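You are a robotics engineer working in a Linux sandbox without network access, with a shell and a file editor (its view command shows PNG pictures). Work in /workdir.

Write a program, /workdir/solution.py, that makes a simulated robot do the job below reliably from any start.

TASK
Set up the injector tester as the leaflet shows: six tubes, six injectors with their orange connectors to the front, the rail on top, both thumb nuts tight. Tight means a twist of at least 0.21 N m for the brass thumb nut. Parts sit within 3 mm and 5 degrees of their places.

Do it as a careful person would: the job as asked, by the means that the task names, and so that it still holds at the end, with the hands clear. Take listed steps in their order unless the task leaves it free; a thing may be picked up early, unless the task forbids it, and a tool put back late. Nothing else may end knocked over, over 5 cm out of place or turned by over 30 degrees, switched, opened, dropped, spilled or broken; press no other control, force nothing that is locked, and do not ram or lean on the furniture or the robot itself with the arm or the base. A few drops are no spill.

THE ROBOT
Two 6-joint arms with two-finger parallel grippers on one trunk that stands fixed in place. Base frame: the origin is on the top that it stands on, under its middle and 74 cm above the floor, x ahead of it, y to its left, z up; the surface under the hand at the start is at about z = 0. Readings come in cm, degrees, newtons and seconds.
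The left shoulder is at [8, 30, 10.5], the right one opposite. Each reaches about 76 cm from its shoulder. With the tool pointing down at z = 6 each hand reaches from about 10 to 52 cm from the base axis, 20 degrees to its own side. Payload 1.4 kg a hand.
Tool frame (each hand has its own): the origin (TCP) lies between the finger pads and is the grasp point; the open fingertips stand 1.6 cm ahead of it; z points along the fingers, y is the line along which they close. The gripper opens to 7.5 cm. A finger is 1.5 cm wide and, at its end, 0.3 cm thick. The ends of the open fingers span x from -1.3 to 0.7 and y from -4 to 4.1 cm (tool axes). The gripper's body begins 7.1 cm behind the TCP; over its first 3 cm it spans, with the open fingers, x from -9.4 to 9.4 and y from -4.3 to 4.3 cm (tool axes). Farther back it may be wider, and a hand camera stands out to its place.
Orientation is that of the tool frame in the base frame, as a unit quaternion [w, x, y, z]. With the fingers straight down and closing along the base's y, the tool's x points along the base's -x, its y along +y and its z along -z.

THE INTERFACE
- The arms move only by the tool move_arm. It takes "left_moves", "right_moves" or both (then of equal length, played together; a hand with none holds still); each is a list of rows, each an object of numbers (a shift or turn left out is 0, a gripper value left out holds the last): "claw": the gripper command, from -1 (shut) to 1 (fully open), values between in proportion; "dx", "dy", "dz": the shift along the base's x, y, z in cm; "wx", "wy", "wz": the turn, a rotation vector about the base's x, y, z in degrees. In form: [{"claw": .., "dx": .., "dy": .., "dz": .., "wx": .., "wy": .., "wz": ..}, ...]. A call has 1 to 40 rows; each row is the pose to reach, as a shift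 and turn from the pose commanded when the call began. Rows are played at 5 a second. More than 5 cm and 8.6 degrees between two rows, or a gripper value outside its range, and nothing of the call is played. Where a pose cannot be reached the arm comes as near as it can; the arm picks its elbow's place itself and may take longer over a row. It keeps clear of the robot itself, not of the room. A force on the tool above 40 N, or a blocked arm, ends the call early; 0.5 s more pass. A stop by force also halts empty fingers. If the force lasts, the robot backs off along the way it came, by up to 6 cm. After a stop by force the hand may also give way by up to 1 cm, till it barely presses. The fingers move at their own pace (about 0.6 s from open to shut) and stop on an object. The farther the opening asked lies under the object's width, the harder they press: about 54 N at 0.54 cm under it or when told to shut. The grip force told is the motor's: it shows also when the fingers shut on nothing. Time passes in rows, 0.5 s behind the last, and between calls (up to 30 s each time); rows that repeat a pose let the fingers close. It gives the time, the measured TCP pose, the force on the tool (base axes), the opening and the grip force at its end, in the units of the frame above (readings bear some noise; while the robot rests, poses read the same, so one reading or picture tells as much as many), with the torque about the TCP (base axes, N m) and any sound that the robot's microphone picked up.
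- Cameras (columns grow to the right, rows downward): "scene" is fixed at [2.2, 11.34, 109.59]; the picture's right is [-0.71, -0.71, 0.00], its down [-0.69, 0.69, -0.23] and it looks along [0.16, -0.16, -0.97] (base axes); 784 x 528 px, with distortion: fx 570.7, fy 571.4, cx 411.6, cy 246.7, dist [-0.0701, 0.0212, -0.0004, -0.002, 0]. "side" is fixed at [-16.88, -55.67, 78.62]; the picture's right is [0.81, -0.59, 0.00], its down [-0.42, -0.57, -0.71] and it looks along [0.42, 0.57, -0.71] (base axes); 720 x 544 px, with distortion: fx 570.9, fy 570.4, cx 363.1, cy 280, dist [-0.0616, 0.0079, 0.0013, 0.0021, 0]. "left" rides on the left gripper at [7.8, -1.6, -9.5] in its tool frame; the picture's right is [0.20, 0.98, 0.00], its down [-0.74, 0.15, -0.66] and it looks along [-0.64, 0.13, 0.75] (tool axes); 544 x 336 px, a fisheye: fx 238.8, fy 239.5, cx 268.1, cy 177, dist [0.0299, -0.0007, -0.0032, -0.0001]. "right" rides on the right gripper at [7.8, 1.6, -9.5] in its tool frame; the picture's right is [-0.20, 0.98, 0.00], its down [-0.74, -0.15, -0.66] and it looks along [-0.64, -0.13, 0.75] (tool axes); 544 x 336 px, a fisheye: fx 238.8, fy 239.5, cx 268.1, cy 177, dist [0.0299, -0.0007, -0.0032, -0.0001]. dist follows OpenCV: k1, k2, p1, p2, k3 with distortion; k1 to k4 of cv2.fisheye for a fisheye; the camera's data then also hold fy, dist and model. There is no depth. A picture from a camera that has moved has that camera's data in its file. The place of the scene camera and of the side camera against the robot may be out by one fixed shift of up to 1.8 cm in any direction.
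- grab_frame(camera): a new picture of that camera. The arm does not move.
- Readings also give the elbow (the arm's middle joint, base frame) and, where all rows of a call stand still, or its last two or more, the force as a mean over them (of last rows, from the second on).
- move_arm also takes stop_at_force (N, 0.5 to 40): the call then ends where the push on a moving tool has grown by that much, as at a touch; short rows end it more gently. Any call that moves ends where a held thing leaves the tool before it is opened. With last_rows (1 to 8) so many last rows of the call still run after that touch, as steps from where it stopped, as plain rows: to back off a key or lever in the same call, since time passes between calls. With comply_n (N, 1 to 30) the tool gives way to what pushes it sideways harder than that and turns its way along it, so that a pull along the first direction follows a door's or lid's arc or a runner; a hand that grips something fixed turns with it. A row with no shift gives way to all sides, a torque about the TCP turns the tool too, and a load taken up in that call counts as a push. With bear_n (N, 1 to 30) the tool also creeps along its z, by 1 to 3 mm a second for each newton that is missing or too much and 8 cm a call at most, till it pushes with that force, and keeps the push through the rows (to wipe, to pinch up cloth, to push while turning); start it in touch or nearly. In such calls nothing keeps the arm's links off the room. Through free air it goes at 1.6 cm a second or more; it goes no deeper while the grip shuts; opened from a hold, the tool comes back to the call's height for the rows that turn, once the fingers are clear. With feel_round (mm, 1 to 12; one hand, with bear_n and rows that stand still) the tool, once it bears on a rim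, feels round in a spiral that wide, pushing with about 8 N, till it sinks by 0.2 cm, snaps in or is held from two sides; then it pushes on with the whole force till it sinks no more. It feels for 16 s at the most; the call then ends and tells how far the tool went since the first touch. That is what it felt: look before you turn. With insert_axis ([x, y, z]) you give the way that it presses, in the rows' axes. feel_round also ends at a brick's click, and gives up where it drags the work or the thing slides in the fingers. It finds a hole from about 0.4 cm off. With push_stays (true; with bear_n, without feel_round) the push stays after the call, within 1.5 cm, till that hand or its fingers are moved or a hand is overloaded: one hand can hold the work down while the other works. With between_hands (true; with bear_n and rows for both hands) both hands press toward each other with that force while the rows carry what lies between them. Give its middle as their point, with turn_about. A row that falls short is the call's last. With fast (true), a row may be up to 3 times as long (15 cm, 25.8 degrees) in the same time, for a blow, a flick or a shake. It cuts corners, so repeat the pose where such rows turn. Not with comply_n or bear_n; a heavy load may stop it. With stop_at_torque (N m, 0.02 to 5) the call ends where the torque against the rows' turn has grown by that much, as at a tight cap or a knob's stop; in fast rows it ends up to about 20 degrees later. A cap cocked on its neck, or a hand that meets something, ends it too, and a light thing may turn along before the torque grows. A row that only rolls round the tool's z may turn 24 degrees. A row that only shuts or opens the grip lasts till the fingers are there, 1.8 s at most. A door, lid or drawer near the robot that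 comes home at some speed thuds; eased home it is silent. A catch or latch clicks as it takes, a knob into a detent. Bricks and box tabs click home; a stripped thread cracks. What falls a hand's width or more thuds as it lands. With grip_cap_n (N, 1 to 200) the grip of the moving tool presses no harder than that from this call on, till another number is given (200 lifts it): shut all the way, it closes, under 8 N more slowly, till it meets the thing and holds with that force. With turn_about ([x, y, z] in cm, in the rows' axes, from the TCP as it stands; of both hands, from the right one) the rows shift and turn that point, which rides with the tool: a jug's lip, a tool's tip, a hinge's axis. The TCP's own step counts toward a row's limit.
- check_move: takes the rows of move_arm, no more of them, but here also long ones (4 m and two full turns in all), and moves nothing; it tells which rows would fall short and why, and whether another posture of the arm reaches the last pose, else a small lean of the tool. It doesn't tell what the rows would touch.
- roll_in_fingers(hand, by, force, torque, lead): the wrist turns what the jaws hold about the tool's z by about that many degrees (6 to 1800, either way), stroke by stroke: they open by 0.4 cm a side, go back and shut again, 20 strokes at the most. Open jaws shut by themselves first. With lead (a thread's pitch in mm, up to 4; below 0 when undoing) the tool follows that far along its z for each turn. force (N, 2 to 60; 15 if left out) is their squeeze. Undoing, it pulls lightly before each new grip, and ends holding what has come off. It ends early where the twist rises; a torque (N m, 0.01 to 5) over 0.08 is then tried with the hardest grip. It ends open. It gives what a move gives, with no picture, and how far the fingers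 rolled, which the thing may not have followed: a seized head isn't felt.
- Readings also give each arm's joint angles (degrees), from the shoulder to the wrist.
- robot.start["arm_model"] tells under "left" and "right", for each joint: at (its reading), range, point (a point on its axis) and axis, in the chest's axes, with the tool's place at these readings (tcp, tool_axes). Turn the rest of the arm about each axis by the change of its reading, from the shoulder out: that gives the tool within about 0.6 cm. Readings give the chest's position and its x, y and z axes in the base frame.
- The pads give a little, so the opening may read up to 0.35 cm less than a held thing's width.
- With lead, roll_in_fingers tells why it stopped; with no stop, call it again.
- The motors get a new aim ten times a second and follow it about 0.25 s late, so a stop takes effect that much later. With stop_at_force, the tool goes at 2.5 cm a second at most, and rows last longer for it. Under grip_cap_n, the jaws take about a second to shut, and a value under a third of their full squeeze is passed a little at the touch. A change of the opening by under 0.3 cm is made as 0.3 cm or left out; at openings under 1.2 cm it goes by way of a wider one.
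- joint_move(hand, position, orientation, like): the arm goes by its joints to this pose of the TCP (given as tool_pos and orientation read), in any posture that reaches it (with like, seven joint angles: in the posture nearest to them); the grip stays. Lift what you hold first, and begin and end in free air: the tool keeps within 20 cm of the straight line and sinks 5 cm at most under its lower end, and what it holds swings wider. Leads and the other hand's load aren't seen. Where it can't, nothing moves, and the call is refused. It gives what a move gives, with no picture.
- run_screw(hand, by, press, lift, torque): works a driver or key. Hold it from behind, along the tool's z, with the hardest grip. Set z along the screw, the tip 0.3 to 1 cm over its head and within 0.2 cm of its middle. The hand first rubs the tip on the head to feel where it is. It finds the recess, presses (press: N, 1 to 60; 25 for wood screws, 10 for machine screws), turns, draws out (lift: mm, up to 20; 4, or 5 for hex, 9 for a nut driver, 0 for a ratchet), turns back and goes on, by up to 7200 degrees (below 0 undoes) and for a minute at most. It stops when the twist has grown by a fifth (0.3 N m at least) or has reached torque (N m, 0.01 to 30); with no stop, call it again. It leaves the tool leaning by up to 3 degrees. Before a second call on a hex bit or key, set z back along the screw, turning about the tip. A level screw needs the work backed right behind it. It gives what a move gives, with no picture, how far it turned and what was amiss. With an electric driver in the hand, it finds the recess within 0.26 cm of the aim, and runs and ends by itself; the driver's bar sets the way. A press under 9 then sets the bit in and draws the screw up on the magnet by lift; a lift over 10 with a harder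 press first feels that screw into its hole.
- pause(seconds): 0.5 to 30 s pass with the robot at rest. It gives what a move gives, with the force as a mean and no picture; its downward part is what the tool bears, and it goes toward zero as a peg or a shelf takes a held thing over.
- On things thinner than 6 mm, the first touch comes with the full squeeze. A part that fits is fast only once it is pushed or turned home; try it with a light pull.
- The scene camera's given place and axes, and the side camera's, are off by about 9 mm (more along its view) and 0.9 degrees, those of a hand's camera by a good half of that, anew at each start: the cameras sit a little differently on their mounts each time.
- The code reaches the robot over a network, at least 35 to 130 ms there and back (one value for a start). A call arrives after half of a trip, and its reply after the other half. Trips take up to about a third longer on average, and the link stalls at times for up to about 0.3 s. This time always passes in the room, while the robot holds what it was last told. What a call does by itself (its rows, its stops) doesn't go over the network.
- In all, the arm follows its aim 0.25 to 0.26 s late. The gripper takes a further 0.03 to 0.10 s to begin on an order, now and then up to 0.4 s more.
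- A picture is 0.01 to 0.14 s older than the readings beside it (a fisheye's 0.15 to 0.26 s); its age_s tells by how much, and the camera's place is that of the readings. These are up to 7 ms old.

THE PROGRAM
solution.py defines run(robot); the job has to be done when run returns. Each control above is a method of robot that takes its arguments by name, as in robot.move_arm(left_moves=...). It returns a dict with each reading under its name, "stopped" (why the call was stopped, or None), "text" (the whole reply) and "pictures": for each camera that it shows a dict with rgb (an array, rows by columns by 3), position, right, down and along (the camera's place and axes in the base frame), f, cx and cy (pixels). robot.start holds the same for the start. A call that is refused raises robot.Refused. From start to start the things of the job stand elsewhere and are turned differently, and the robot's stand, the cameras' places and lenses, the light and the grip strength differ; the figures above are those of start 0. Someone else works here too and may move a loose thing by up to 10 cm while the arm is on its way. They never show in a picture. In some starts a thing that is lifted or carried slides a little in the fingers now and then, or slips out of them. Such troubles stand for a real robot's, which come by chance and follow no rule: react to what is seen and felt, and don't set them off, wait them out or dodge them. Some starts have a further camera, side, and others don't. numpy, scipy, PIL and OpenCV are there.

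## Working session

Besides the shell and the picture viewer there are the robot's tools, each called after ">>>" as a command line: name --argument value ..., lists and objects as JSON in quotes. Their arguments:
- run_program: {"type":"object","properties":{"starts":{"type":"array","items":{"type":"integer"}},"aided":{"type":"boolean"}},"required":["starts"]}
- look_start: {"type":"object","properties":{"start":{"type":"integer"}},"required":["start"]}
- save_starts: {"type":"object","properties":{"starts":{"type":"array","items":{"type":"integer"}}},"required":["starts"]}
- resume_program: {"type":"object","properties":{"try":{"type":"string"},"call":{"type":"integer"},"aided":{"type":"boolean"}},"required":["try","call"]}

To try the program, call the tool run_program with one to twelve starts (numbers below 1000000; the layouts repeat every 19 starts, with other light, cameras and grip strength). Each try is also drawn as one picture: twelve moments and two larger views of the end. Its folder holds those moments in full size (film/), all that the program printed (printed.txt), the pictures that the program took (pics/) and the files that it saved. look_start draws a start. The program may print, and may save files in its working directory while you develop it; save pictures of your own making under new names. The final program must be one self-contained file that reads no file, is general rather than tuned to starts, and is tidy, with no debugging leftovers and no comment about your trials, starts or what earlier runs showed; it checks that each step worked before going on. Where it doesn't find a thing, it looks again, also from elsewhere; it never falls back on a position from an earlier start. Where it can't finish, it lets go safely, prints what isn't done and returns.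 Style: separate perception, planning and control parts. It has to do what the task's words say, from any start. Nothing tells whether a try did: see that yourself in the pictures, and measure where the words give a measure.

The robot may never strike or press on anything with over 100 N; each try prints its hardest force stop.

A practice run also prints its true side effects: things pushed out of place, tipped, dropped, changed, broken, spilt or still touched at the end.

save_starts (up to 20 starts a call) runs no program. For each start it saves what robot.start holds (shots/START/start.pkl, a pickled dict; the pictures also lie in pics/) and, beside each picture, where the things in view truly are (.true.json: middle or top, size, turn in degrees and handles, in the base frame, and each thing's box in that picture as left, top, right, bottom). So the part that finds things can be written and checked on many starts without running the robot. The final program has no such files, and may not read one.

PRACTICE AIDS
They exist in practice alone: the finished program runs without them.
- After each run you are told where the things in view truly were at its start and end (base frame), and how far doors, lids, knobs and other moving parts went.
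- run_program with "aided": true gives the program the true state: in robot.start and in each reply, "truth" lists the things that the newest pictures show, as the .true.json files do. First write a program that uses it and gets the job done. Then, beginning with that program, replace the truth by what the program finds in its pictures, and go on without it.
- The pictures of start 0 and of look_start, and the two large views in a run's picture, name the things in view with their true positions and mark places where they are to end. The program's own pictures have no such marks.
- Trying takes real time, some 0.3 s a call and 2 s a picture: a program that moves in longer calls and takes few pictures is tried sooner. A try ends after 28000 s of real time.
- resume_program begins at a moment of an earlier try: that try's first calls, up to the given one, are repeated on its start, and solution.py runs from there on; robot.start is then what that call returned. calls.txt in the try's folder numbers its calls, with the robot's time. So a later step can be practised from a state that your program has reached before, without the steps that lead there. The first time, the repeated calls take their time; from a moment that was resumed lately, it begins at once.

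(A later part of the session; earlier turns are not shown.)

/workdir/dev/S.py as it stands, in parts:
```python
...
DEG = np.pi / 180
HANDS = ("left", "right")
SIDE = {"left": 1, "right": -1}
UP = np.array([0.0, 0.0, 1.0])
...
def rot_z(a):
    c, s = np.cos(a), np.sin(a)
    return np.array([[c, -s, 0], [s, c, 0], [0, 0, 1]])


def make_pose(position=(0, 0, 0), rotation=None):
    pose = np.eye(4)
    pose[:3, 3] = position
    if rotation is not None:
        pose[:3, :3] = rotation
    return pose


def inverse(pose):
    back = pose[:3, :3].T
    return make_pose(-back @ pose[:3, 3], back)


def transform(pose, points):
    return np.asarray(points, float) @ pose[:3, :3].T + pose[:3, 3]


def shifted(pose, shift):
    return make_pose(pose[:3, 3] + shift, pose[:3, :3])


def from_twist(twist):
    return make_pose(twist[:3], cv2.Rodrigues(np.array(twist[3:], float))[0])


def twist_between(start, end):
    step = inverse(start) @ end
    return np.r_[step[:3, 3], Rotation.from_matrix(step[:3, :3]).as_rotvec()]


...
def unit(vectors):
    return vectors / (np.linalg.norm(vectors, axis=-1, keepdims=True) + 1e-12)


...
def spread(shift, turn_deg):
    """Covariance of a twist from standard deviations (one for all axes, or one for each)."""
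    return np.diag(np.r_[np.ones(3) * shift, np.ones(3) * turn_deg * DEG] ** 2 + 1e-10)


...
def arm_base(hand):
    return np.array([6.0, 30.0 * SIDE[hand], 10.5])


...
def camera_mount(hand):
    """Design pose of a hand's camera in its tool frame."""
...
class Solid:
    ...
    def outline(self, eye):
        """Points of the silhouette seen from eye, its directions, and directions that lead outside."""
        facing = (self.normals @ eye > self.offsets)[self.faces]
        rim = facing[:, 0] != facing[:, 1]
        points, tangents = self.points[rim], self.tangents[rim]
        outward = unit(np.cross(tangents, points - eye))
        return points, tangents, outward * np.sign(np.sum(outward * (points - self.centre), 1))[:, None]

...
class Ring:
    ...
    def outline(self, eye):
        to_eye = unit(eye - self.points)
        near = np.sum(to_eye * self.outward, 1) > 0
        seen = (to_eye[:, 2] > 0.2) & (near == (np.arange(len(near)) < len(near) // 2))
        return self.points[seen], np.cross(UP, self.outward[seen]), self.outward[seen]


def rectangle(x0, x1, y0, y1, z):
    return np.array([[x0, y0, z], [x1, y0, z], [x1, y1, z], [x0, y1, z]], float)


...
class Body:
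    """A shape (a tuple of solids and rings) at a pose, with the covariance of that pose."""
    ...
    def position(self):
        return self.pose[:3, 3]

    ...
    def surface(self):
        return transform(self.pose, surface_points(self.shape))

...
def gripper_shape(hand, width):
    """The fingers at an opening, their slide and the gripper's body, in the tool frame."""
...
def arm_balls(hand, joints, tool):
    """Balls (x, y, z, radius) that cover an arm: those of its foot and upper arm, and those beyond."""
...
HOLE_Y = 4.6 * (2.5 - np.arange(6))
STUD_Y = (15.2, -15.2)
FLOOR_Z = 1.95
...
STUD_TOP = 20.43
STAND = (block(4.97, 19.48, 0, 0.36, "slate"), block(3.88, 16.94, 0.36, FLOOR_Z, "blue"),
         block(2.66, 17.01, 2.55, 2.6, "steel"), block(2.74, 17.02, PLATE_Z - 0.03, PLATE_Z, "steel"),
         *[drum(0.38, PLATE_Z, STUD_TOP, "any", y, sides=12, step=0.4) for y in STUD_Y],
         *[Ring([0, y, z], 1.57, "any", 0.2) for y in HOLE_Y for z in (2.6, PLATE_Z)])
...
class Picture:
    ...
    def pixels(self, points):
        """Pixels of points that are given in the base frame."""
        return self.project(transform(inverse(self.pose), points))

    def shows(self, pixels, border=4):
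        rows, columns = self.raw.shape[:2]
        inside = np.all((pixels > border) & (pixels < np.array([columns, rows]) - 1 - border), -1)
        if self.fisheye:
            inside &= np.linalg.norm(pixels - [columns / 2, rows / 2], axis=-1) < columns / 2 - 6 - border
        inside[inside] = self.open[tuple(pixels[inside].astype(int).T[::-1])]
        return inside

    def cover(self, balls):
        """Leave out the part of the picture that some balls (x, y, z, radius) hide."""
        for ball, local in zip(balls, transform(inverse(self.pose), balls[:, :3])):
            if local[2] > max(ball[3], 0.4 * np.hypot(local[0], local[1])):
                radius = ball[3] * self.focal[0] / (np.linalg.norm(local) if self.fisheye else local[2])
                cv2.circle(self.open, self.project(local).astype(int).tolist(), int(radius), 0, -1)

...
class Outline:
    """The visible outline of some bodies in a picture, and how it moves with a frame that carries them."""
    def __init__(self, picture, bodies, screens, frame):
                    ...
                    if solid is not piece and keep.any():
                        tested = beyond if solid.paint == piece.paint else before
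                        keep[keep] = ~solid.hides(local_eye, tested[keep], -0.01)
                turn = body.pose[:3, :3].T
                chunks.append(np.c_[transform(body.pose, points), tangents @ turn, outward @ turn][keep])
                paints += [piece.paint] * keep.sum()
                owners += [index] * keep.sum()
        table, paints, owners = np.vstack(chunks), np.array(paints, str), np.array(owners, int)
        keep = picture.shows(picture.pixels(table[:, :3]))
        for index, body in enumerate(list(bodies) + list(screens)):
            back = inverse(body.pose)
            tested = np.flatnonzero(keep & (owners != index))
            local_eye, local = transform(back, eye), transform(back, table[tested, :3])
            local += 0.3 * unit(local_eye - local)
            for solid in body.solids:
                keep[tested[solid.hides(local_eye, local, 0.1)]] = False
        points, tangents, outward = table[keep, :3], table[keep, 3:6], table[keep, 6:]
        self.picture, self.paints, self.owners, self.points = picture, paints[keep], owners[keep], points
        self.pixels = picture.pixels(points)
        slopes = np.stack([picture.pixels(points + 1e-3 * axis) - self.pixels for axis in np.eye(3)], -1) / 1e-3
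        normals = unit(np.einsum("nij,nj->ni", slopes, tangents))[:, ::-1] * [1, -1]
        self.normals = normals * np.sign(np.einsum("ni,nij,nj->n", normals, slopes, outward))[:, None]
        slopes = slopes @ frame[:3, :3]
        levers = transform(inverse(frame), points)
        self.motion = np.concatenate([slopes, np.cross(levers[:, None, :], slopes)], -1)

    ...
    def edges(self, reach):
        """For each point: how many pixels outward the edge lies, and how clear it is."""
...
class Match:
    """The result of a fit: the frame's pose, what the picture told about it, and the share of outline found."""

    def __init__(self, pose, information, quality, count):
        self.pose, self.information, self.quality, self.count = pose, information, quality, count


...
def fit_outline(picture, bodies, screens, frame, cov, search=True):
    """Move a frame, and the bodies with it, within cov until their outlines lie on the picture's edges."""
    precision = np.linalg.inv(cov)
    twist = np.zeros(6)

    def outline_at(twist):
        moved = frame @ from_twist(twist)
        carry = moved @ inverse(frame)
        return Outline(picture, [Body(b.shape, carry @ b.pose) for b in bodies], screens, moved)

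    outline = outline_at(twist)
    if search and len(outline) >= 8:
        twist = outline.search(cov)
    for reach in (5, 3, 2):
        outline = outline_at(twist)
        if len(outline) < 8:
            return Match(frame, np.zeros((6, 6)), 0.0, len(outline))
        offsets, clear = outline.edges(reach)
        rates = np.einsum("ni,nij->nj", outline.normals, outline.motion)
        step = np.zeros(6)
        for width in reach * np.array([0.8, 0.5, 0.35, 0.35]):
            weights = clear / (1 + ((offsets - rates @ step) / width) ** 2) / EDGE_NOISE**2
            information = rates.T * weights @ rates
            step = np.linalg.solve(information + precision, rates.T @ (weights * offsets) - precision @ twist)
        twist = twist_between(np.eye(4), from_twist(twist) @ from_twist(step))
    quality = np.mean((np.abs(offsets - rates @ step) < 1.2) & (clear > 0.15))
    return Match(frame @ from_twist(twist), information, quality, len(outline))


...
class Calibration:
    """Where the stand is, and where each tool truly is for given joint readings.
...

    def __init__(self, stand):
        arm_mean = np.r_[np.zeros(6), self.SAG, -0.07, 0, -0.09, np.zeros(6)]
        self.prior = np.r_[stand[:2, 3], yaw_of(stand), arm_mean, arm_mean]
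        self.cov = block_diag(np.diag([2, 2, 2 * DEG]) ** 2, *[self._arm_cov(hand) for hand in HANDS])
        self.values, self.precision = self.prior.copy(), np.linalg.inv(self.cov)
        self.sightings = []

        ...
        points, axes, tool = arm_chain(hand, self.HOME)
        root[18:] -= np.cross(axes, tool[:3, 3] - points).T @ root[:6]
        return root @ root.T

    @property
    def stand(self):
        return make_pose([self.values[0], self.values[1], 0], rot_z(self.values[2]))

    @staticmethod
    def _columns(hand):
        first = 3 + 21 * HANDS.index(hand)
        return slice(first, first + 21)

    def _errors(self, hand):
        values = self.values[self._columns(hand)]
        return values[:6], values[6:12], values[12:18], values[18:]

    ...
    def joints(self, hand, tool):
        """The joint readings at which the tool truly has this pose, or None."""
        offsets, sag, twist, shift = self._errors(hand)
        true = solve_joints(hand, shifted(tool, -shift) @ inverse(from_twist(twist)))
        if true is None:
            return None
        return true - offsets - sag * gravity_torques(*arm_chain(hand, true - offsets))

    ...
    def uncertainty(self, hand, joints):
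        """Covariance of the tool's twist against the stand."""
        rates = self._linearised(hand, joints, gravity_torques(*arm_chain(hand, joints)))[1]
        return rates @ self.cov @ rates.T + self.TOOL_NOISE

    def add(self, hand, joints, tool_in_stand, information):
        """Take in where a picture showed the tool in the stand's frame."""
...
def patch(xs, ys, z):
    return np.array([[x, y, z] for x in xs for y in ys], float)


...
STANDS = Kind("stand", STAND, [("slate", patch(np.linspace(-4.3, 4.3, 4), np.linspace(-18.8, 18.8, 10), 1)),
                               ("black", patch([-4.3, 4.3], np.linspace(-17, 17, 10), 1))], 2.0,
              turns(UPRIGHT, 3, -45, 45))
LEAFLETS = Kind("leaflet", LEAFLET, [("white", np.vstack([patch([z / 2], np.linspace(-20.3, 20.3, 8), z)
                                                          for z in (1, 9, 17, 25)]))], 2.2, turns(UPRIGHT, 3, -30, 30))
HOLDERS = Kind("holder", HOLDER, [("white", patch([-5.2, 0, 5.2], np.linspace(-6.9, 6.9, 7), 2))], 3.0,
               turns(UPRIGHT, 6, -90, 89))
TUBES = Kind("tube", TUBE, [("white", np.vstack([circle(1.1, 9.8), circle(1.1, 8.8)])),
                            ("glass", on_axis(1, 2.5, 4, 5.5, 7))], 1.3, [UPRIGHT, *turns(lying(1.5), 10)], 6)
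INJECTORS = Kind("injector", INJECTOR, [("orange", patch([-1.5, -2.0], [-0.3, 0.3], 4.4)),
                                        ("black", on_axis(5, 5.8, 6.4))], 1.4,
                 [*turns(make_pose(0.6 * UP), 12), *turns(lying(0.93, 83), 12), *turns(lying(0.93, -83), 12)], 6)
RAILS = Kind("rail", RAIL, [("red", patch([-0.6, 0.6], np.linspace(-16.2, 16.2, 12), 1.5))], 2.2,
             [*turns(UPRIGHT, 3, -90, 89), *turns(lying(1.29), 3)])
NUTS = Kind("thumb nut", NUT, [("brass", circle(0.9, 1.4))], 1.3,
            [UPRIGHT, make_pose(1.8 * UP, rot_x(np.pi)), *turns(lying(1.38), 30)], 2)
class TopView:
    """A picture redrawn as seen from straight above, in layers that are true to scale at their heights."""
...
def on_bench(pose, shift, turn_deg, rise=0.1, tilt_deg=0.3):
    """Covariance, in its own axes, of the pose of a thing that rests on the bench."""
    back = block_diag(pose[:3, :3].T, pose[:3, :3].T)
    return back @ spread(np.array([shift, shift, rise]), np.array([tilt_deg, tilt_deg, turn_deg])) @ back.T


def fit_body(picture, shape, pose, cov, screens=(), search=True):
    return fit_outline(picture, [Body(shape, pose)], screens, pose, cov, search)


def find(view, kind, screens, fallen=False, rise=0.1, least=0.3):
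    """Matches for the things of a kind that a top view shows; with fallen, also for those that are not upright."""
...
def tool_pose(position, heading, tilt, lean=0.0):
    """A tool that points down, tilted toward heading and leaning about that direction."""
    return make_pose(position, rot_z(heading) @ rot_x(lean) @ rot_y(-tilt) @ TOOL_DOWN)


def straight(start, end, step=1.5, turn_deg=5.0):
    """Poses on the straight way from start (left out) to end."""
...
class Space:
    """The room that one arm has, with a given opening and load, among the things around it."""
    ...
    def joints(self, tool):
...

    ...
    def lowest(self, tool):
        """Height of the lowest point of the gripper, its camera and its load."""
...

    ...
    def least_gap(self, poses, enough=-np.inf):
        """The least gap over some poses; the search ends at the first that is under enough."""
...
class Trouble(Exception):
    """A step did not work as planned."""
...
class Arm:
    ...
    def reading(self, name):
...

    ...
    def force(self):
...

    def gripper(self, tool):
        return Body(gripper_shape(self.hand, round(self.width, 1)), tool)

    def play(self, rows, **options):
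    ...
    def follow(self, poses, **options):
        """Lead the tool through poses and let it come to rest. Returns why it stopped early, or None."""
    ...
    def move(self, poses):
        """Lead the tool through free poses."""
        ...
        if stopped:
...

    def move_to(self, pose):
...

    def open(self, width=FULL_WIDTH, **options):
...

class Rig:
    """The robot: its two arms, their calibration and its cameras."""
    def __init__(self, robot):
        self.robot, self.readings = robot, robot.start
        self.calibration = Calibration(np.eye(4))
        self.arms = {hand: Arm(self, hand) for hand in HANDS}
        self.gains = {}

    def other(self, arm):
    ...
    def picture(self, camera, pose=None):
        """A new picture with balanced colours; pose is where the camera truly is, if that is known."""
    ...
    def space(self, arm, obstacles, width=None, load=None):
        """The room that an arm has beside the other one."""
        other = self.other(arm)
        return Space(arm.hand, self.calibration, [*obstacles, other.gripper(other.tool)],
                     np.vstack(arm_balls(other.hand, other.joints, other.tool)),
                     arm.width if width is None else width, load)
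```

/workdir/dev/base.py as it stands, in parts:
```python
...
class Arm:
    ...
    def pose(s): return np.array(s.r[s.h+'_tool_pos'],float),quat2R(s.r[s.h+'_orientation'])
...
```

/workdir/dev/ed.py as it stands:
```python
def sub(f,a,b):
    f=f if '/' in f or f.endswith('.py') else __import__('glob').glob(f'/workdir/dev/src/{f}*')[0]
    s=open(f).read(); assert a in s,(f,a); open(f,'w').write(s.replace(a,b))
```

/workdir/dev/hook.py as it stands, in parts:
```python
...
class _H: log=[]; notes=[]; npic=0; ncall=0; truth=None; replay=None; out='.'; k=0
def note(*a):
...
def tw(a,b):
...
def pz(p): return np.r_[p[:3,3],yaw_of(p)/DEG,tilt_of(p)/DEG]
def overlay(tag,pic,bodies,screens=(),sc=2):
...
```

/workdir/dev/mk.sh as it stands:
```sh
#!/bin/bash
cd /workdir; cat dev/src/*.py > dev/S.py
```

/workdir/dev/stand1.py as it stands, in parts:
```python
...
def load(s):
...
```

View /workdir/v/a.png

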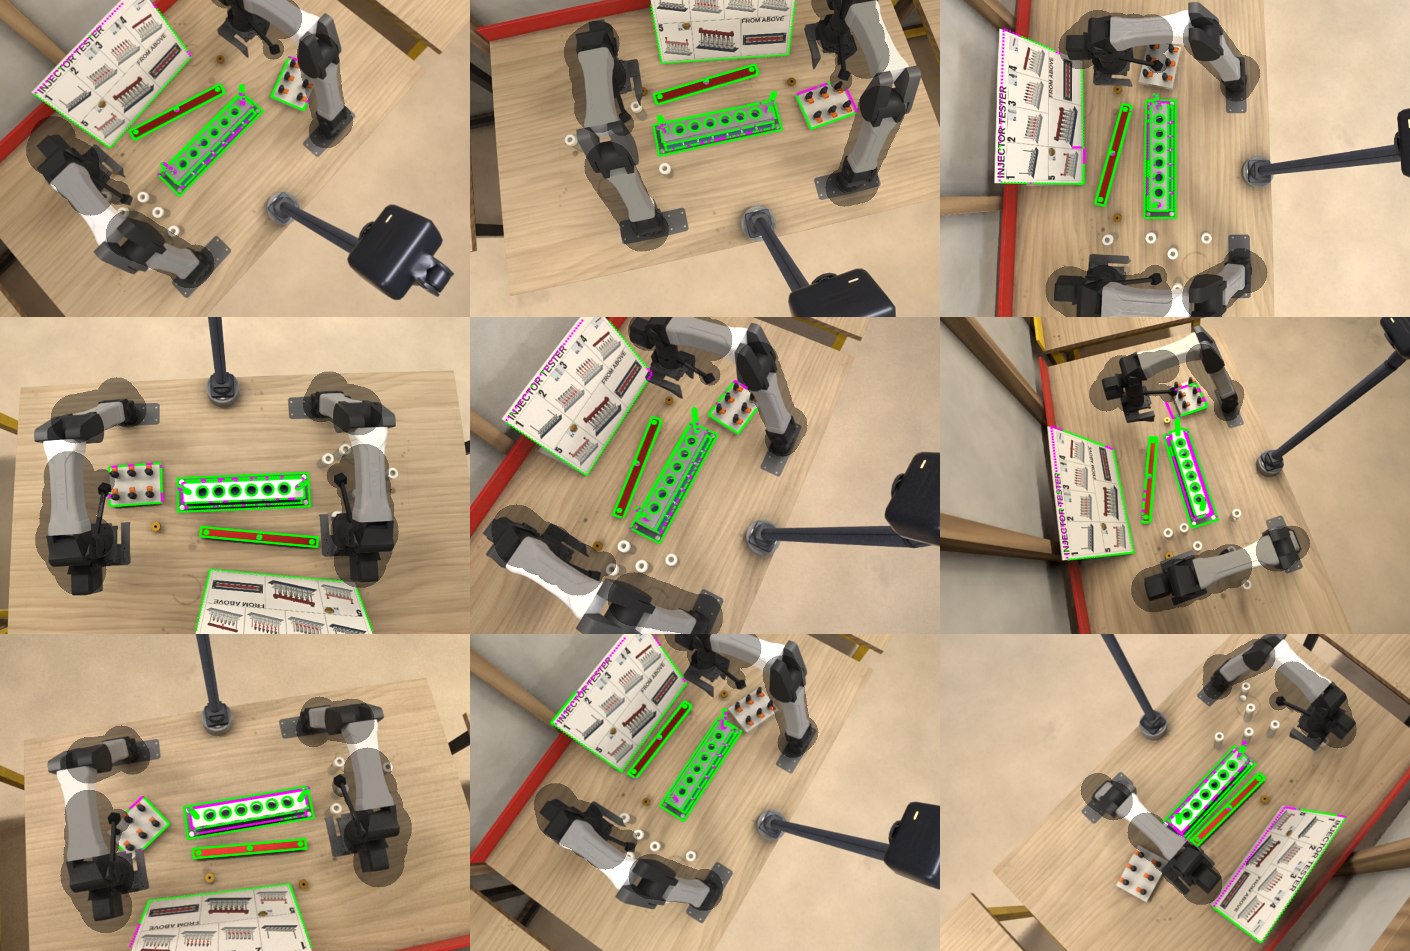

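```bash
cd /workdir/dev; python3 - <<'E'
from ed import sub
sub('26','rectangle(13.4, 13.8, -21, 21, 26.5)','rectangle(15.1, 15.5, -21, 21, 26.5)')
sub('26','rectangle(11, 11.4, -12, 12, 20)','rectangle(12, 12.4, -12, 12, 20)')
sub('55','patch([z / 2]','patch([0.57 * z]')
E
cat > src/57_bench.py <<'E'
# ======================================================================================
# Perception: what is known about the bench
# ======================================================================================

SEAT_Z = {TUBES: FLOOR_Z, INJECTORS: 10.35, RAILS: 15.8, NUTS: 18.2}
SURE = {LEAFLETS: 0.55, HOLDERS: 0.55, RAILS: 0.8, TUBES: 0.68, INJECTORS: 0.62, NUTS: 0.72}


class Thing(Body):
    """A loose thing of some kind."""

    def __init__(self, kind, pose):
        super().__init__(kind.shape, pose)
        self.kind = kind
        self.failures = 0

    def is_near(self, pose, limit):
        return np.linalg.norm(transform(pose, self.kind.middle) - transform(self.pose, self.kind.middle)) < limit


class Bench:
    """The stand, the parts that are in place in it, and the loose things around it."""

    def __init__(self, calibration):
        self.calibration = calibration
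        self.things = []
        self.placed = {}

    @property
    def stand(self):
        return Body(STAND, self.calibration.stand)

    def seat(self, kind, slot):
        """The pose of a part that is in its place."""
        y = 0.0 if kind is RAILS else STUD_Y[slot] if kind is NUTS else HOLE_Y[slot]
        return self.calibration.stand @ make_pose([0, y, SEAT_Z[kind]])

    def part(self, kind, slot):
        return Body(kind.shape, self.calibration.stand @ self.placed[kind, slot])

    def put(self, kind, slot, pose):
        self.placed[kind, slot] = inverse(self.calibration.stand) @ pose

    def loose(self, kind):
        return [thing for thing in self.things if thing.kind is kind]

    def bodies(self, *without):
        """All but the stand, and but some loose things or (kind, slot) pairs."""
        return ([self.part(*key) for key in self.placed if key not in without]
                + [thing for thing in self.things if thing not in without])

    def obstacles(self, *without):
        return [self.stand] + self.bodies(*without)

    def take_in(self, view, screens, kinds, fallen=False, rise=0.1):
        """Bring the loose things up to date from a top view. Returns those that it showed."""
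        shown = []
        for kind in kinds:
            hiding = screens + self.obstacles(*[t for t in self.things if t.kind is kind or t.kind is not LEAFLETS])
            matches = [match for match in find(view, kind, hiding, fallen, rise)
                       if match.quality >= SURE[kind] and self.shows_well(view.picture, kind, match.pose, hiding, 0.45)]
            for match in sorted(matches, key=lambda match: -match.quality * match.count)[:kind.number]:
                known = [thing for thing in self.loose(kind) if thing.is_near(match.pose, 2.2)]
                if not any(thing in shown for thing in known):
                    thing = known[0] if known else Thing(kind, match.pose)
                    thing.pose = match.pose
                    self.things = [thing] + [other for other in self.things if other is not thing]
                    shown.append(thing)
            free = kind.number - sum(placed is kind for placed, _ in self.placed)
            stale = [thing for thing in self.loose(kind) if thing not in shown]
            gone = [thing for thing in stale if self.is_gone(view.picture, thing, screens)]
            kept = [thing for thing in self.loose(kind) if thing not in gone]
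            self.things = [thing for thing in self.things if thing not in gone + kept[free:] or thing in shown]
        return shown

    @staticmethod
    def shows_well(picture, kind, pose, screens, share):
        """Whether at least a share of a thing's outline lies open to the camera."""
        whole = sum(len(piece.outline(transform(inverse(pose), picture.pose[:3, 3]))[0])
                    for piece in kind.shape if piece.paint)
        return len(Outline(picture, [Body(kind.shape, pose)], screens, pose)) >= share * kind.open_share * whole

    def is_gone(self, picture, thing, screens):
        hiding = screens + self.obstacles(thing)
        return (self.shows_well(picture, thing.kind, thing.pose, hiding, 0.7) and
                fit_body(picture, thing.shape, thing.pose, on_bench(thing.pose, 0.4, 3), hiding).quality
                < SURE[thing.kind] - 0.15)


E
python3 - <<'E'
from ed import sub
sub('40','''        keep = picture.shows(picture.pixels(table[:, :3]))
''','''        keep = picture.shows(picture.pixels(table[:, :3]))
''')
sub('40','''        points, tangents, outward = table[keep, :3], table[keep, 3:6], table[keep, 6:]
''','''        self.share = keep.sum() / max(1, len(keep))
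        points, tangents, outward = table[keep, :3], table[keep, 3:6], table[keep, 6:]
''')
sub('40','''    """The result of a fit: the frame's pose, what the picture told about it, and the share of outline found."""

    def __init__(self, pose, information, quality, count):
        self.pose, self.information, self.quality, self.count = pose, information, quality, count
''','''    """The result of a fit: the frame's pose and what the picture told about it.

    count points of the outline, a share of all, lie open to the camera; quality is how many of these lie on edges.
    """

    def __init__(self, pose, information, quality, outline):
        self.pose, self.information, self.quality = pose, information, quality
        self.count, self.share = len(outline), outline.share
''')
sub('40','0.0, len(outline))','0.0, outline)')
sub('40','quality, len(outline))','quality, outline)')
s=open('src/57_bench.py').read()
i=s.index('    @staticmethod')
s=s[:i]+'''    def is_gone(self, picture, thing, screens):
        match = fit_body(picture, thing.shape, thing.pose, on_bench(thing.pose, 0.4, 3), screens + self.obstacles(thing))
        return match.share > 0.7 and match.quality < SURE[thing.kind] - 0.15


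'''
s=s.replace('self.shows_well(view.picture, kind, match.pose, hiding, 0.45)','match.share > 0.4')
open('src/57_bench.py','w').write(s)
E
cat > src/62_grasp.py <<'E'
# ======================================================================================
# Planning: viewpoints and grasps
# ======================================================================================

def heading_from(hand, point):
    way = point - arm_base(hand)
    return np.arctan2(way[1], way[0])


def viewpoints(space, point, distances, slopes_deg, lowest, count=30, seed=0):
    """Free tool poses whose camera sees a point from a range of distances and of angles from the vertical."""
    random, poses = np.random.default_rng(seed), []
    for _ in range(100 * count):
        aside = DEG * random.uniform(12, 35)
        tool = tool_pose(point, heading_from(space.hand, point) + DEG * random.uniform(-80, 80),
                         DEG * random.uniform(*slopes_deg) - aside, DEG * random.uniform(-20, 20))
        eye = random.uniform(*distances) * np.array([np.sin(aside), 0, -np.cos(aside)])
        tool = tool @ make_pose(eye - camera_mount(space.hand)[:3, 3])
        if space.slack(tool) > 5 and space.lowest(tool) > lowest and space.gap(tool) > 2.9:
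            poses.append(tool)
            if len(poses) == count:
                break
    return poses


class Grip:
    """How a kind of part is held and put in.

    The point at height on the part's axis lies depth ahead of the TCP, where the part is width wide.
    The tool may head in the directions headings of the part's frame; a round part allows any.
    The part is lifted out by lift, and enters its place from entry above its seat.
    """

    def __init__(self, height, depth, width, tilts, lift, entry, headings=None):
        self.height, self.depth, self.width, self.lift, self.entry = height, depth, width, lift, entry
        self.tilts = DEG * np.array(tilts)
        self.round = headings is None
        self.headings = DEG * np.array(range(-180, 180, 10) if self.round else headings)

    def tool(self, heading, tilt):
        """The tool's pose in the part's frame."""
        return tool_pose(self.height * UP, heading, tilt) @ make_pose([0, 0, -self.depth])


GRIPS = {TUBES: Grip(9.1, 0.1, 3.0, range(0, 61, 6), 2.0, 4.7),
         INJECTORS: Grip(4.2, 0.7, 1.88, range(0, 61, 6), 3.0, 1.6, (-10, 0, 10, 170, 180, -170)),
         RAILS: Grip(1.3, 0.6, 2.58, range(-36, 45, 6), 3.0, 4.6, (-90, 90)),
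         NUTS: Grip(1.27, 0.8, 2.76, range(0, 49, 6), 3.0, 2.2)}
HOVER = 0.8
PICK_PLAY = 2.0
RELEASE_PLAY = 0.7


class Stance:
    """A tool pose at a part, the pose from which the open fingers come or to which they leave, and its cost."""

    def __init__(self, tool, away, cost):
        self.tool, self.away, self.cost = tool, away, cost


def stance(space, part, tool, rise):
    """The stance at a part that rises or sinks by rise in the fingers, or None if there is no room."""
    held = [tool] + straight(tool, shifted(tool, rise * UP), 2.0)
    slack = min(space.slack(held[0]), space.slack(held[-1]))
    if slack < 2.5 or space.lowest(tool) < 0.1:
        return None
    gap = space.least_gap(held, 0.1)
    if gap < 0.1:
        return None
    stances = []
    for back in (UP, unit(UP - tool[:3, 2]), -tool[:3, 2]):
        away = shifted(tool, back * (part.surface[:, 2].max() - tool[2, 3] + 2.5) / back[2])
        room = min(gap, space.least_gap(straight(tool, away, 2.0), 0.1))
        if room >= 0.1:
            stances.append(Stance(tool, away, 2 / min(room, 1.5) + 8 / min(slack, 20) - 0.1 * space.gap(away)))
    return min(stances, key=lambda found: found.cost, default=None)


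class Transfer:
    """A plan to take a thing with one hand and to bring it to a goal pose."""

    def __init__(self, hand, thing, pick, place, goal, cost):
        self.hand, self.thing, self.pick, self.place, self.goal, self.cost = hand, thing, pick, place, goal, cost


def plan_transfer(picking, placing, thing, seat):
    """The best transfer of a thing to a seat, given one arm's spaces for picking and placing; or None."""
    grip, plans = GRIPS[thing.kind], []
    seats = [seat, seat @ make_pose(rotation=rot_z(np.pi))] if thing.kind is RAILS else [seat]
    for tilt in grip.tilts:
        picks = [(heading, stance(picking, thing, thing.pose @ grip.tool(heading, tilt), grip.lift))
                 for heading in grip.headings]
        picks = sorted([item for item in picks if item[1]], key=lambda item: item[1].cost)
        for heading, pick in picks[:1] if grip.round else picks:
            goals = [seat @ make_pose(rotation=rot_z(turn)) for turn in grip.headings] if grip.round else seats
            for goal in goals:
                place = stance(placing, Body(thing.shape, goal), goal @ grip.tool(heading, tilt), grip.entry + HOVER)
                if place:
                    cost = pick.cost + place.cost + (tilt / DEG / 30) ** 2
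                    plans.append(Transfer(picking.hand, thing, pick, place, goal, cost))
    return min(plans, key=lambda plan: plan.cost, default=None)


E
./mk.sh; cat > world.py <<'E'
from util import *
NM={'measuring tube':TUBES,'fuel injector':INJECTORS,'red fuel rail':RAILS,'brass thumb nut':NUTS,'injector holder':HOLDERS}
ST={0:(32,0),1:(31.5,5),2:(32,-5),3:(31.5,6),4:(32,-4),5:(31,-5),6:(31.5,5),7:(31.5,5),8:(31,-4),9:(31.5,24.7),10:(31.5,-4.5),11:(31,-5.5),12:(31.5,4.5),13:(21.5,-4.2),14:(31.5,-25),15:(31.5,5),16:(31.5,-4.5),17:(31.5,-5),18:(26,28.9)}
LF={0:(57,4,7),1:(54,-4,-8),2:(59,-17,3),3:(55,-2,4),4:(57,-9,0),5:(53,2,0),6:(55,16,-7),7:(57,17,1),8:(57,-12,0),9:(57,16,-3),10:(58,-9,-2),11:(59,-5,-2),12:(53,-8,-2),13:(44,-9,-4),14:(53,-30,5),15:(55,10,-4),16:(55,-8,-1),17:(57,-11,5),18:(49,18,2)}
def truepose(t):
    k=NM[t['name']];c=t['centre'];p=make_pose([c[0],c[1],t['foot_top_z'][0]],rot_z((t['yaw']+90)*DEG))
    return p@make_pose([.75,0,0]) if k is INJECTORS else p
def world(s):
    b=Bench(Calibration(make_pose([*ST[s],0])))
    T=json.load(open(f'/workdir/shots/{s}/pics/000_scene.true.json'))['things']
    b.things=[Thing(NM[t['name']],truepose(t)) for t in T if t['name'] in NM]+[Thing(LEAFLETS,make_pose([*LF[s][:2],0],rot_z(LF[s][2]*DEG)))]
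    return b
def hd(tool):
    y=tool[:3,1];az=np.arctan2(-y[0],y[1]);return round(az/DEG),round(np.arctan2(tool[:3,2]@[np.cos(az),np.sin(az),0],-tool[2,2])/DEG)
E
cat > t_plan.py <<'E'
from world import *
import sys,S
Z=np.zeros((0,4))
if 'bulb' in sys.argv: GRIPS[INJECTORS]=Grip(6.2,.6,1.38,range(0,61,6),3,1.6,range(-180,180,15))
for s in [int(a) for a in sys.argv[1:] if a.isdigit()]:
    b=world(s);t0=time.time();print(s,end=' ')
    for k,order in ((TUBES,(5,0,4,3,2,1)),(INJECTORS,(0,1,2,3,4,5)),(RAILS,(0,)),(NUTS,(0,1))):
        for slot in order:
            best=None
            for th in sorted(b.loose(k),key=lambda t:np.linalg.norm(t.position-b.seat(k,slot)[:3,3]) if k is NUTS else t.position[0]):
                ps=[plan_transfer(Space(h,b.calibration,b.obstacles(th),Z,GRIPS[k].width+PICK_PLAY),Space(h,b.calibration,b.obstacles(th),Z,GRIPS[k].width+RELEASE_PLAY),th,b.seat(k,slot)) for h in HANDS]
                best=min([p for p in ps+[best] if p],key=lambda p:p.cost,default=None)
                if best and best.cost<9: break
            if best: print(f'{best.hand[0]}{hd(best.pick.tool)[0]}>{hd(best.place.tool)[0]}t{hd(best.place.tool)[1]}c{best.cost:.0f}',end=' ');b.things.remove(best.thing)
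            else: print('NONE',end=' ');b.things.remove(b.loose(k)[0])
            b.put(k,slot,b.seat(k,slot))
        print('|',end=' ')
    print(round(time.time()-t0))
E
python3 t_plan.py 0 5 7 9 13 > o1 & python3 t_plan.py 10 12 14 17 18 > o2; wait; cat o1 o2
```

```text
0 l23>-90t36c5 l36>-70t6c4 l5>-90t24c4 l-76>-90t24c4 l3>-70t24c4 l-62>-70t24c4 | r30>10t48c7 r30>10t30c5 r30>10t18c5 r30>10t18c4 r30>10t18c4 NONE | l-108>-90t30c7 | l-21>-60t30c7 r-63>20t36c7 | 32
5 r67>-40t48c8 r32>90t36c4 r73>70t18c3 l-84>-90t24c4 l-75>-70t24c4 l-79>-70t24c4 | r45>10t42c9 r45>10t24c4 r35>0t18c4 r45>10t18c4 r35>0t12c4 r25>-10t54c8 | r83>90t24c7 | l-40>-60t24c7 r-12>20t36c7 | 36
7 l-76>-90t36c5 l-60>-70t6c4 l-28>-90t24c4 l-27>-90t24c4 l-58>-70t24c4 l-46>-70t24c4 | l-31>0t60c8 l-41>-10t42c6 r-21>10t30c5 r-21>10t24c4 r-21>10t18c4 l-41>-10t60c8 | l-89>-90t30c7 | l-72>20t30c7 r52>20t36c7 | 35
9 l-3>-90t36c5 l17>-60t6c5 l122>-90t24c4 l-31>-80t24c4 l45>60t18c4 l-11>70t24c5 | l-3>0t54c8 l-3>0t12c4 l-3>0t12c4 l-13>-10t24c4 l-13>-10t18c4 l-13>-10t60c8 | NONE | l-45>20t24c6 r72>20t42c7 | 38
13 r84>70t6c4 l10>-70t6c4 l-43>-90t24c4 l-68>-90t18c4 l-62>-80t18c4 r64>90t24c4 | r9>10t42c8 r9>10t24c4 r9>10t12c7 r9>10t12c4 r9>10t12c4 NONE | l-100>-90t24c4 | l-108>-60t24c7 r-75>20t36c7 | 36
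10 l-99>-80t36c5 l15>-90t12c5 l-17>-90t30c4 l-87>-90t24c4 l-64>-70t24c4 l-58>-70t24c4 | r24>10t42c8 r24>10t24c4 r24>10t18c4 r14>0t18c4 r14>0t18c4 r4>-10t48c9 | l-101>-90t30c7 | l-48>-60t24c7 r-71>20t36c7 | 35
12 l-39>-90t36c5 l7>-70t6c4 l-56>-90t24c4 l-1>-90t24c4 l-28>-70t24c4 l-58>-70t24c4 | r45>10t48c8 r45>10t36c6 r45>10t30c5 r45>10t24c4 r35>0t18c4 r25>-10t48c9 | l-95>-90t30c7 | l-58>20t30c7 r58>20t36c7 | 33
14 r63>60t6c5 r11>90t36c4 r39>60t12c4 r57>70t30c4 r22>70t18c3 r12>80t24c4 | r-6>10t48c7 r-6>10t12c4 r-6>10t12c3 r-16>0t12c4 r-16>0t12c4 r-26>-10t54c8 | NONE | r16>20t30c6 r-103>20t36c7 | 35
17 l35>-80t36c6 r6>90t36c4 l-64>-90t30c4 l-92>-90t24c4 l-72>-70t24c4 l-44>-70t24c4 | r25>10t42c8 r25>10t24c5 r25>10t18c4 r15>0t18c4 r15>0t12c4 r5>-10t54c8 | l-93>-90t30c8 | l-94>-60t24c7 r-79>20t36c7 | 35
18 l11>-80t36c5 l-7>90t36c5 l-7>-80t24c4 l-5>60t12c4 l64>60t18c4 l-15>80t24c4 | l-14>10t42c7 l-14>10t12c4 l-14>10t12c4 l-24>0t18c4 l-24>0t12c4 l-34>-10t60c8 | NONE | l-47>20t30c6 r16>80t36c7 | 32
```

```bash
cd /workdir/dev; cat > src/75_eyes.py <<'E'
# ======================================================================================
# Control: taking pictures and keeping the bench up to date
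# ======================================================================================

class Sight:
    """A hand's picture, the tool's pose as the picture shows it, and what stands in the camera's way."""

    def __init__(self, picture, tool, screens):
        self.picture, self.tool, self.screens = picture, tool, screens


class Eyes:
    """Takes the pictures and hands them to perception."""

    def __init__(self, rig, bench):
        self.rig, self.bench = rig, bench
        self.scene_in_stand = None

    def hide_arms(self, picture, arms):
        """Leave out what some arms hide. Returns their grippers and loads."""
        screens = []
        for arm in arms:
            picture.cover(np.vstack(arm_balls(arm.hand, arm.joints, arm.tool)) * [1, 1, 1, 1.2])
            screens += arm.bodies(arm.tool)
        return screens

    def scene(self):
        """A top view of the whole bench, and what stands in its way."""
        pose = None if self.scene_in_stand is None else self.bench.stand.pose @ self.scene_in_stand
        picture = self.rig.picture("scene", pose)
        screens = self.hide_arms(picture, self.rig.arms.values())
        return TopView(picture, (2, -82), (72, 86)), screens

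    def find_stand(self):
        """Find the stand in the scene picture and start the calibration from there."""
        view, screens = self.scene()
        match = max(find(view, STANDS, screens, rise=1.0), key=lambda m: m.quality * m.count, default=None)
        if match is None or match.quality < 0.5:
            return False
        self.rig.calibration.restart(match.pose)
        self.scene_in_stand = inverse(match.pose) @ view.picture.pose
        return True

    def survey(self, kinds, fallen=False):
        view, screens = self.scene()
        self.bench.take_in(view, screens, kinds, fallen, 0.3)
        note('survey', [(t.kind.name[:3], *pz(t.pose)[[0, 1, 4]].round().astype(int).tolist()) for t in self.bench.things if t.kind in kinds])  #D
        overlay('survey', view.picture, self.bench.obstacles(), screens, 1.5)  #D

    def find_mount(self, arm):
        """Find how the camera sits on the hand from the outline of the fingers."""
        design = camera_mount(arm.hand)
        picture = self.rig.picture(arm.hand)
        picture.pose = design
        match = fit_outline(picture, arm.bodies(np.eye(4)), [], design, spread(np.array([0.3, 0.3, 0.55]), 0.35))
        arm.mount = design @ inverse(match.pose) @ design
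        note('mount', match.quality, tw(design, arm.mount))  #D
        return match.quality > 0.7

    def look(self, arm):
        """Take a hand's picture; where it shows the stand, correct the tool's pose and the calibration."""
        calibration, tool = self.rig.calibration, arm.tool
        picture = self.rig.picture(arm.hand, tool @ arm.mount)
        others = self.hide_arms(picture, [self.rig.other(arm)])
        screens = others + arm.bodies(tool) + self.bench.bodies()
        cov = calibration.uncertainty(arm.hand, arm.joints)
        for scale in (1, 0.4, 4):
            match = fit_outline(picture, [self.bench.stand], screens, tool, scale * cov)
            if match.count < 80:
                break
            if match.quality > 0.55:
                in_stand = inverse(calibration.stand) @ tool @ inverse(match.pose) @ tool
                note('look', arm.hand, match.count, match.quality, tw(tool, tool @ inverse(match.pose) @ tool))  #D
                calibration.add(arm.hand, arm.joints, in_stand, match.information)
                tool = calibration.stand @ in_stand
                break
        picture.pose = tool @ arm.mount
        return Sight(picture, tool, others + arm.bodies(tool))

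    def look_around(self, arm, point, kinds, fallen=False, reach=14):
        """Bring the things near a point up to date from a hand's picture. Returns those that it showed."""
        sight = self.look(arm)
        view = TopView(sight.picture, point[:2] - reach, point[:2] + reach)
        shown = self.bench.take_in(view, sight.screens, kinds, fallen)
        overlay('around', sight.picture, self.bench.obstacles(), sight.screens)  #D
        return shown

    def locate(self, sight, body, cov, *without):
        """Fit one body in a sight; without names it among the bench's things."""
        return fit_body(sight.picture, body.shape, body.pose, cov, sight.screens + self.bench.obstacles(*without))

    def measure_load(self, arm, sight):
        """Find how the part sits in the fingers. Returns whether it was seen there."""
        part = Body(arm.load.shape, sight.tool @ arm.load.pose)
        axis = np.r_[0, 0, 0, arm.load.pose[:3, 2]] * (3 * DEG if arm.load.kind is INJECTORS else 0)
        best = None
        for slide in (1, 4):
            cov = spread(np.array([0.12 * slide, 0.04, 0.12 * slide]), np.array([0.7, 1.5 * slide, 0.7]))
            match = fit_outline(sight.picture, [part], arm.bodies(sight.tool)[:1], sight.tool, cov + np.outer(axis, axis))
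            if best is None or match.quality > best.quality + 0.05:
                best = match
        seen = best.quality > 0.4
        note('load', best.quality, best.count, tw(sight.tool, best.pose))  #D
        if seen:
            arm.load.pose = inverse(sight.tool) @ best.pose @ arm.load.pose
        overlay('load', sight.picture, [*arm.bodies(sight.tool), *self.bench.obstacles()])  #D
        return seen


E
python3 - <<'E'
from ed import sub
sub('70','''    def gripper(self, tool):
        return Body(gripper_shape(self.hand, round(self.width, 1)), tool)
''','''    def bodies(self, tool):
        """The gripper and its load at a tool pose."""
        gripper = Body(gripper_shape(self.hand, round(self.width, 1)), tool)
        return [gripper, Body(self.load.shape, tool @ self.load.pose)] if self.load else [gripper]
''')
sub('70','[*obstacles, other.gripper(other.tool)]','obstacles + other.bodies(other.tool)')
sub('70','Calibration(np.eye(4))','Calibration()')
sub('50','''    def __init__(self, stand):
''','''    def __init__(self):
        self.restart(np.eye(4))

    def restart(self, stand):
''')
sub('world.py','b=Bench(Calibration(make_pose([*ST[s],0])))','b=Bench(Calibration());b.calibration.restart(make_pose([*ST[s],0]))')
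E
cat > src/80_job.py <<'E'
# ======================================================================================
# Control: handling parts
# ======================================================================================

CRUISE = 11.5


def park_pose(hand):
    heading = 105 * DEG * SIDE[hand]
    return tool_pose(arm_base(hand) + rot_z(heading) @ [24, 0, 14.5], heading, 26 * DEG)


class Job:
    def __init__(self, robot):
        self.rig = Rig(robot)
        self.bench = Bench(self.rig.calibration)
        self.eyes = Eyes(self.rig, self.bench)

    def travel(self, arm, pose, height=CRUISE):
        way = self.rig.space(arm, self.bench.obstacles(), load=arm.load).way(arm.tool, pose, height)
        if way is None:
            raise Trouble(f"no free way for the {arm.hand} arm")
        arm.move(way)

    def park(self, arm):
        if np.linalg.norm(arm.tool[:3, 3] - park_pose(arm.hand)[:3, 3]) > 5:
            self.travel(arm, park_pose(arm.hand))

    def prepare(self):
        for arm in self.rig.arms.values():
            self.eyes.find_mount(arm)
            arm.move(self.rig.space(arm, []).way(arm.tool, park_pose(arm.hand), STUD_TOP + 3))
        self.eyes.find_stand()
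        self.eyes.survey((LEAFLETS, HOLDERS, RAILS, TUBES, INJECTORS, NUTS))
        for arm in reversed(self.rig.arms.values()):
            self.calibrate(arm)
            self.park(arm)
        self.eyes.survey((LEAFLETS, HOLDERS, RAILS, TUBES, INJECTORS, NUTS))

    def calibrate(self, arm):
        calibration = self.rig.calibration
        for seed in range(6):
            space = self.rig.space(arm, self.bench.obstacles())
            point = transform(calibration.stand, [0, (0, 5, -5)[seed % 3], 3])
            poses = viewpoints(space, point, (20, 36), (20, 65), CRUISE + 2, seed=seed)
            if seed == 0:
                pose = max(poses, key=space.slack)
            else:
                pose = max(poses, key=lambda p: np.linalg.slogdet(calibration.uncertainty(arm.hand, space.joints(p)))[1])
            self.travel(arm, pose)
            self.eyes.look(arm)

    def plan(self, things, seat, hands=HANDS):
        best = None
        for thing, hand in itertools.product(things, hands):
            grip = GRIPS[thing.kind]
            spaces = [Space(hand, self.rig.calibration, self.bench.obstacles(thing), np.zeros((0, 4)), grip.width + play)
                      for play in (PICK_PLAY, RELEASE_PLAY)]
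            plan = plan_transfer(*spaces, thing, seat)
            if plan and (best is None or plan.cost < best.cost):
                best = plan
            if best and best.cost < 9 and hand == hands[-1]:
                break
        if best is None:
            raise Trouble("no grasp")
        return best

    def pick(self, plan):
        arm, thing, grip = self.rig.arms[plan.hand], plan.thing, GRIPS[plan.thing.kind]
        planned = thing.pose
        self.park(self.rig.other(arm))
        self.travel(arm, plan.pick.away)
        arm.open(grip.width + PICK_PLAY)
        for _ in range(3):
            sight = self.eyes.look(arm)
            match = self.eyes.locate(sight, thing, on_bench(thing.pose, 0.5, 0.01 if grip.round else 60 / thing.kind.size), thing)
            note('pick', thing.kind.name, match.quality, match.count, tw(thing.pose, match.pose))  #D
            thing.pose = match.pose
            overlay('pick', sight.picture, self.bench.obstacles(), sight.screens)  #D
            if match.quality < 0.5:
                raise Trouble("gone")
            target = arm.tool @ inverse(sight.tool) @ thing.pose @ inverse(planned) @ plan.pick.tool
            if np.linalg.norm(target[:3, 3] - arm.tool[:3, 3]) < 0.15:
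                break
            arm.move_to(target)
        arm.open(0)
        note('gripped', arm.width, arm.force, arm.reading('grasp_force'))  #D
        self.bench.things.remove(thing)
        arm.load, thing.pose = thing, inverse(sight.tool) @ thing.pose
        arm.move_to(shifted(arm.tool, grip.lift * UP))
        note('lifted', arm.width, arm.force)  #D
        self.eyes.measure_load(arm, self.eyes.look(arm))

    def align(self, arm, goal):
        for _ in range(5):
            sight = self.eyes.look(arm)
            self.eyes.measure_load(arm, sight)
            miss = twist_between(sight.tool @ arm.load.pose, goal(sight))
            note('align', tw(sight.tool @ arm.load.pose, goal(sight)))  #D
            if np.linalg.norm(miss[:2]) < 0.06 and np.linalg.norm(miss[3:]) < DEG:
                break
            arm.move_to(arm.tool @ arm.load.pose @ from_twist(miss) @ inverse(arm.load.pose))
        return miss


E
cat > p6.py <<'E'
def tr(name,p):
    t=[t for t in _H.truth if name[:4] in t['name'] and 'holder' not in t['name']]
    t=min(t,key=lambda t:np.linalg.norm(np.array(t['centre'])-p),default=None)
    return t and (t['centre'],t['yaw'],t['tilt'],t['foot_top_z'])
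def snd(job): return [l for l in job.rig.readings['text'].split('\n') if not l.startswith(('left_','right_','chest','time_s'))and 'allow a turn' not in l]
def put(job,kind,slot,push):
    b=job.bench;grip=GRIPS[kind]
    plan=job.plan(sorted(b.loose(kind),key=lambda t:t.position[0]),b.seat(kind,slot));arm=job.rig.arms[plan.hand]
    note('== PLAN',kind.name,slot,plan.hand,plan.cost)
    job.pick(plan)
    gs=inverse(b.stand.pose)@plan.goal
    def goal(sight):
        g=b.stand.pose@gs
        if kind is INJECTORS and sight:
            t=b.part(TUBES,slot);m=job.eyes.locate(sight,t,spread(np.array([.05,.05,.03]),np.array([1,1,.01])),(TUBES,slot));top=transform(m.pose,[0,0,10]);note('tube',m.quality,m.count,top-g[:3,3])
            g=shifted(g,(top-g[:3,3])*[1,1,0])
        return shifted(g,(grip.entry+HOVER)*UP)
    job.travel(arm,goal(None)@inverse(arm.load.pose))
    miss=job.align(arm,goal)
    z0=arm.tool[2,3]+miss[2]-grip.entry-HOVER;f0=arm.force;t0=arm.tool
    st=arm.follow(straight(arm.tool,shifted(arm.tool,(z0-.4-arm.tool[2,3])*UP),.4),stop_at_force=10)
    note('down',st,'left',arm.tool[2,3]-z0,'F',arm.force-f0,snd(job))
    for k in range(push):
        arm.play([{'dz':-.15}]*2);note('  push',arm.tool[:3,3]-[*t0[:2,3],z0],arm.force-f0,snd(job))
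        if arm.force[2]-f0[2]>22: break
    s=job.eyes.look(arm);job.eyes.measure_load(arm,s);note('held',tw(b.stand.pose@gs,s.tool@arm.load.pose),tr(kind.name,arm.tool[:3,3]-2*UP))
    arm.play([{'dz':float(max(0,(arm.force[2]-f0[2]-3)/34))}]*2)
    arm.open(grip.width+RELEASE_PLAY);arm.load=None
    arm.move_to(shifted(arm.tool,plan.place.away[:3,3]-plan.place.tool[:3,3]))
    s=job.eyes.look(arm);m=job.eyes.locate(s,Body(kind.shape,b.seat(kind,slot)),spread(np.array([.1,.1,.3]),np.array([1.5,1.5,.01 if grip.round else 4])))
    note('placed',m.quality,tw(b.seat(kind,slot),m.pose),tr(kind.name,b.seat(kind,slot)[:3,3]+4*UP));b.put(kind,slot,m.pose)
    overlay('placed',s.picture,b.obstacles(),s.screens)
def run(robot):
    job=Job(robot);job.prepare()
    for i,slot in enumerate((5,0,4,3,2,1)): put(job,TUBES,slot,4*(i==1))
    for i,slot in enumerate(range(6)): put(job,INJECTORS,slot,8)
    for a in job.rig.arms.values(): job.park(a)
    job.rig.robot=None
    _pk.dump(dict(cal=job.rig.calibration.__dict__,mounts={h:a.mount for h,a in job.rig.arms.items()},scene=job.eyes.scene_in_stand,placed={(k.name,s):p for (k,s),p in job.bench.placed.items()}),open('state.pkl','wb'))
E
./mk.sh; cat S.py p6.py hook.py > ../solution.py
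```

```text
(no output)
```

>>> run_program --starts '[10]' --aided true

```text
start 10: the program ran to its end; ended at 241 s after 77 calls; force stops 0; side effects: none; picture: runs/007_start10/film.png
truly, at the start (base frame, cm): measuring tube middle [20.9, 16.3, 5.0], turned -99.0 degrees; fuel injector middle [22.6, -36.0, 4.0], turned -76.0 degrees; measuring tube middle [25.8, 25.0, 5.0], turned 85.0 degrees; fuel injector middle [23.8, -40.9, 4.0], turned -76.0 degrees; measuring tube middle [28.1, 31.9, 5.0], turned -77.0 degrees; fuel injector middle [25.0, -45.7, 4.0], turned -76.0 degrees; measuring tube middle [31.8, 20.2, 5.0], turned -107.0 degrees; fuel injector middle [28.9, -34.4, 4.0], turned -76.0 degrees; measuring tube middle [47.7, 25.7, 5.0], turned -88.0 degrees; fuel injector middle [30.1, -39.3, 4.0], turned -76.0 degrees; measuring tube middle [34.0, 33.7, 5.0], turned -64.0 degrees; fuel injector middle [31.3, -44.1, 4.0], turned -76.0 degrees; red fuel rail middle [48.7, 2.5, 2.1], turned -101.0 degrees; brass thumb nut middle [57.3, 19.7, 1.0], turned -58.0 degrees; brass thumb nut middle [50.1, -30.8, 1.0], turned -91.0 degrees; injector holder middle [27.5, -40.0, 1.1], turned -76.0 degrees
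truly, at the end (base frame, cm): measuring tube middle [30.2, -12.9, 8.2], turned -155.0 degrees; fuel injector middle [22.6, -36.0, 4.0], turned -76.0 degrees; measuring tube middle [25.8, 25.0, 5.0], turned 85.0 degrees; fuel injector middle [23.8, -40.9, 4.0], turned -76.0 degrees; measuring tube middle [28.1, 31.9, 5.0], turned -77.0 degrees; fuel injector middle [25.0, -45.7, 4.0], turned -76.0 degrees; measuring tube middle [31.8, 20.2, 5.0], turned -107.0 degrees; fuel injector middle [28.9, -34.4, 4.0], turned -76.0 degrees; measuring tube middle [47.7, 25.7, 5.0], turned -88.0 degrees; fuel injector middle [30.1, -39.3, 4.0], turned -76.0 degrees; measuring tube middle [34.0, 33.7, 5.0], turned -64.0 degrees; fuel injector middle [31.3, -44.1, 4.0], turned -76.0 degrees; red fuel rail middle [48.7, 2.5, 2.1], turned -101.0 degrees; brass thumb nut middle [57.3, 19.7, 1.0], turned -58.0 degrees; brass thumb nut middle [50.1, -30.8, 1.0], turned -91.0 degrees
Traceback (most recent call last):
  File "solution.py", line 1587, in run
    try: _run(_Proxy(robot))
         ~~~~^^^^^^^^^^^^^^^
  File "solution.py", line 1548, in run
    for i,slot in enumerate((5,0,4,3,2,1)): put(job,TUBES,slot,4*(i==1))
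                                            ~~~^^^^^^^^^^^^^^^^^^^^^^^^^
  File "solution.py", line 1523, in put
    job.pick(plan)
    ~~~~~~~~^^^^^^
  File "solution.py", line 1489, in pick
    raise Trouble("gone")
<run_path>.Trouble: gone

[77] calls 77 real 144.89 in calls 124.40
```

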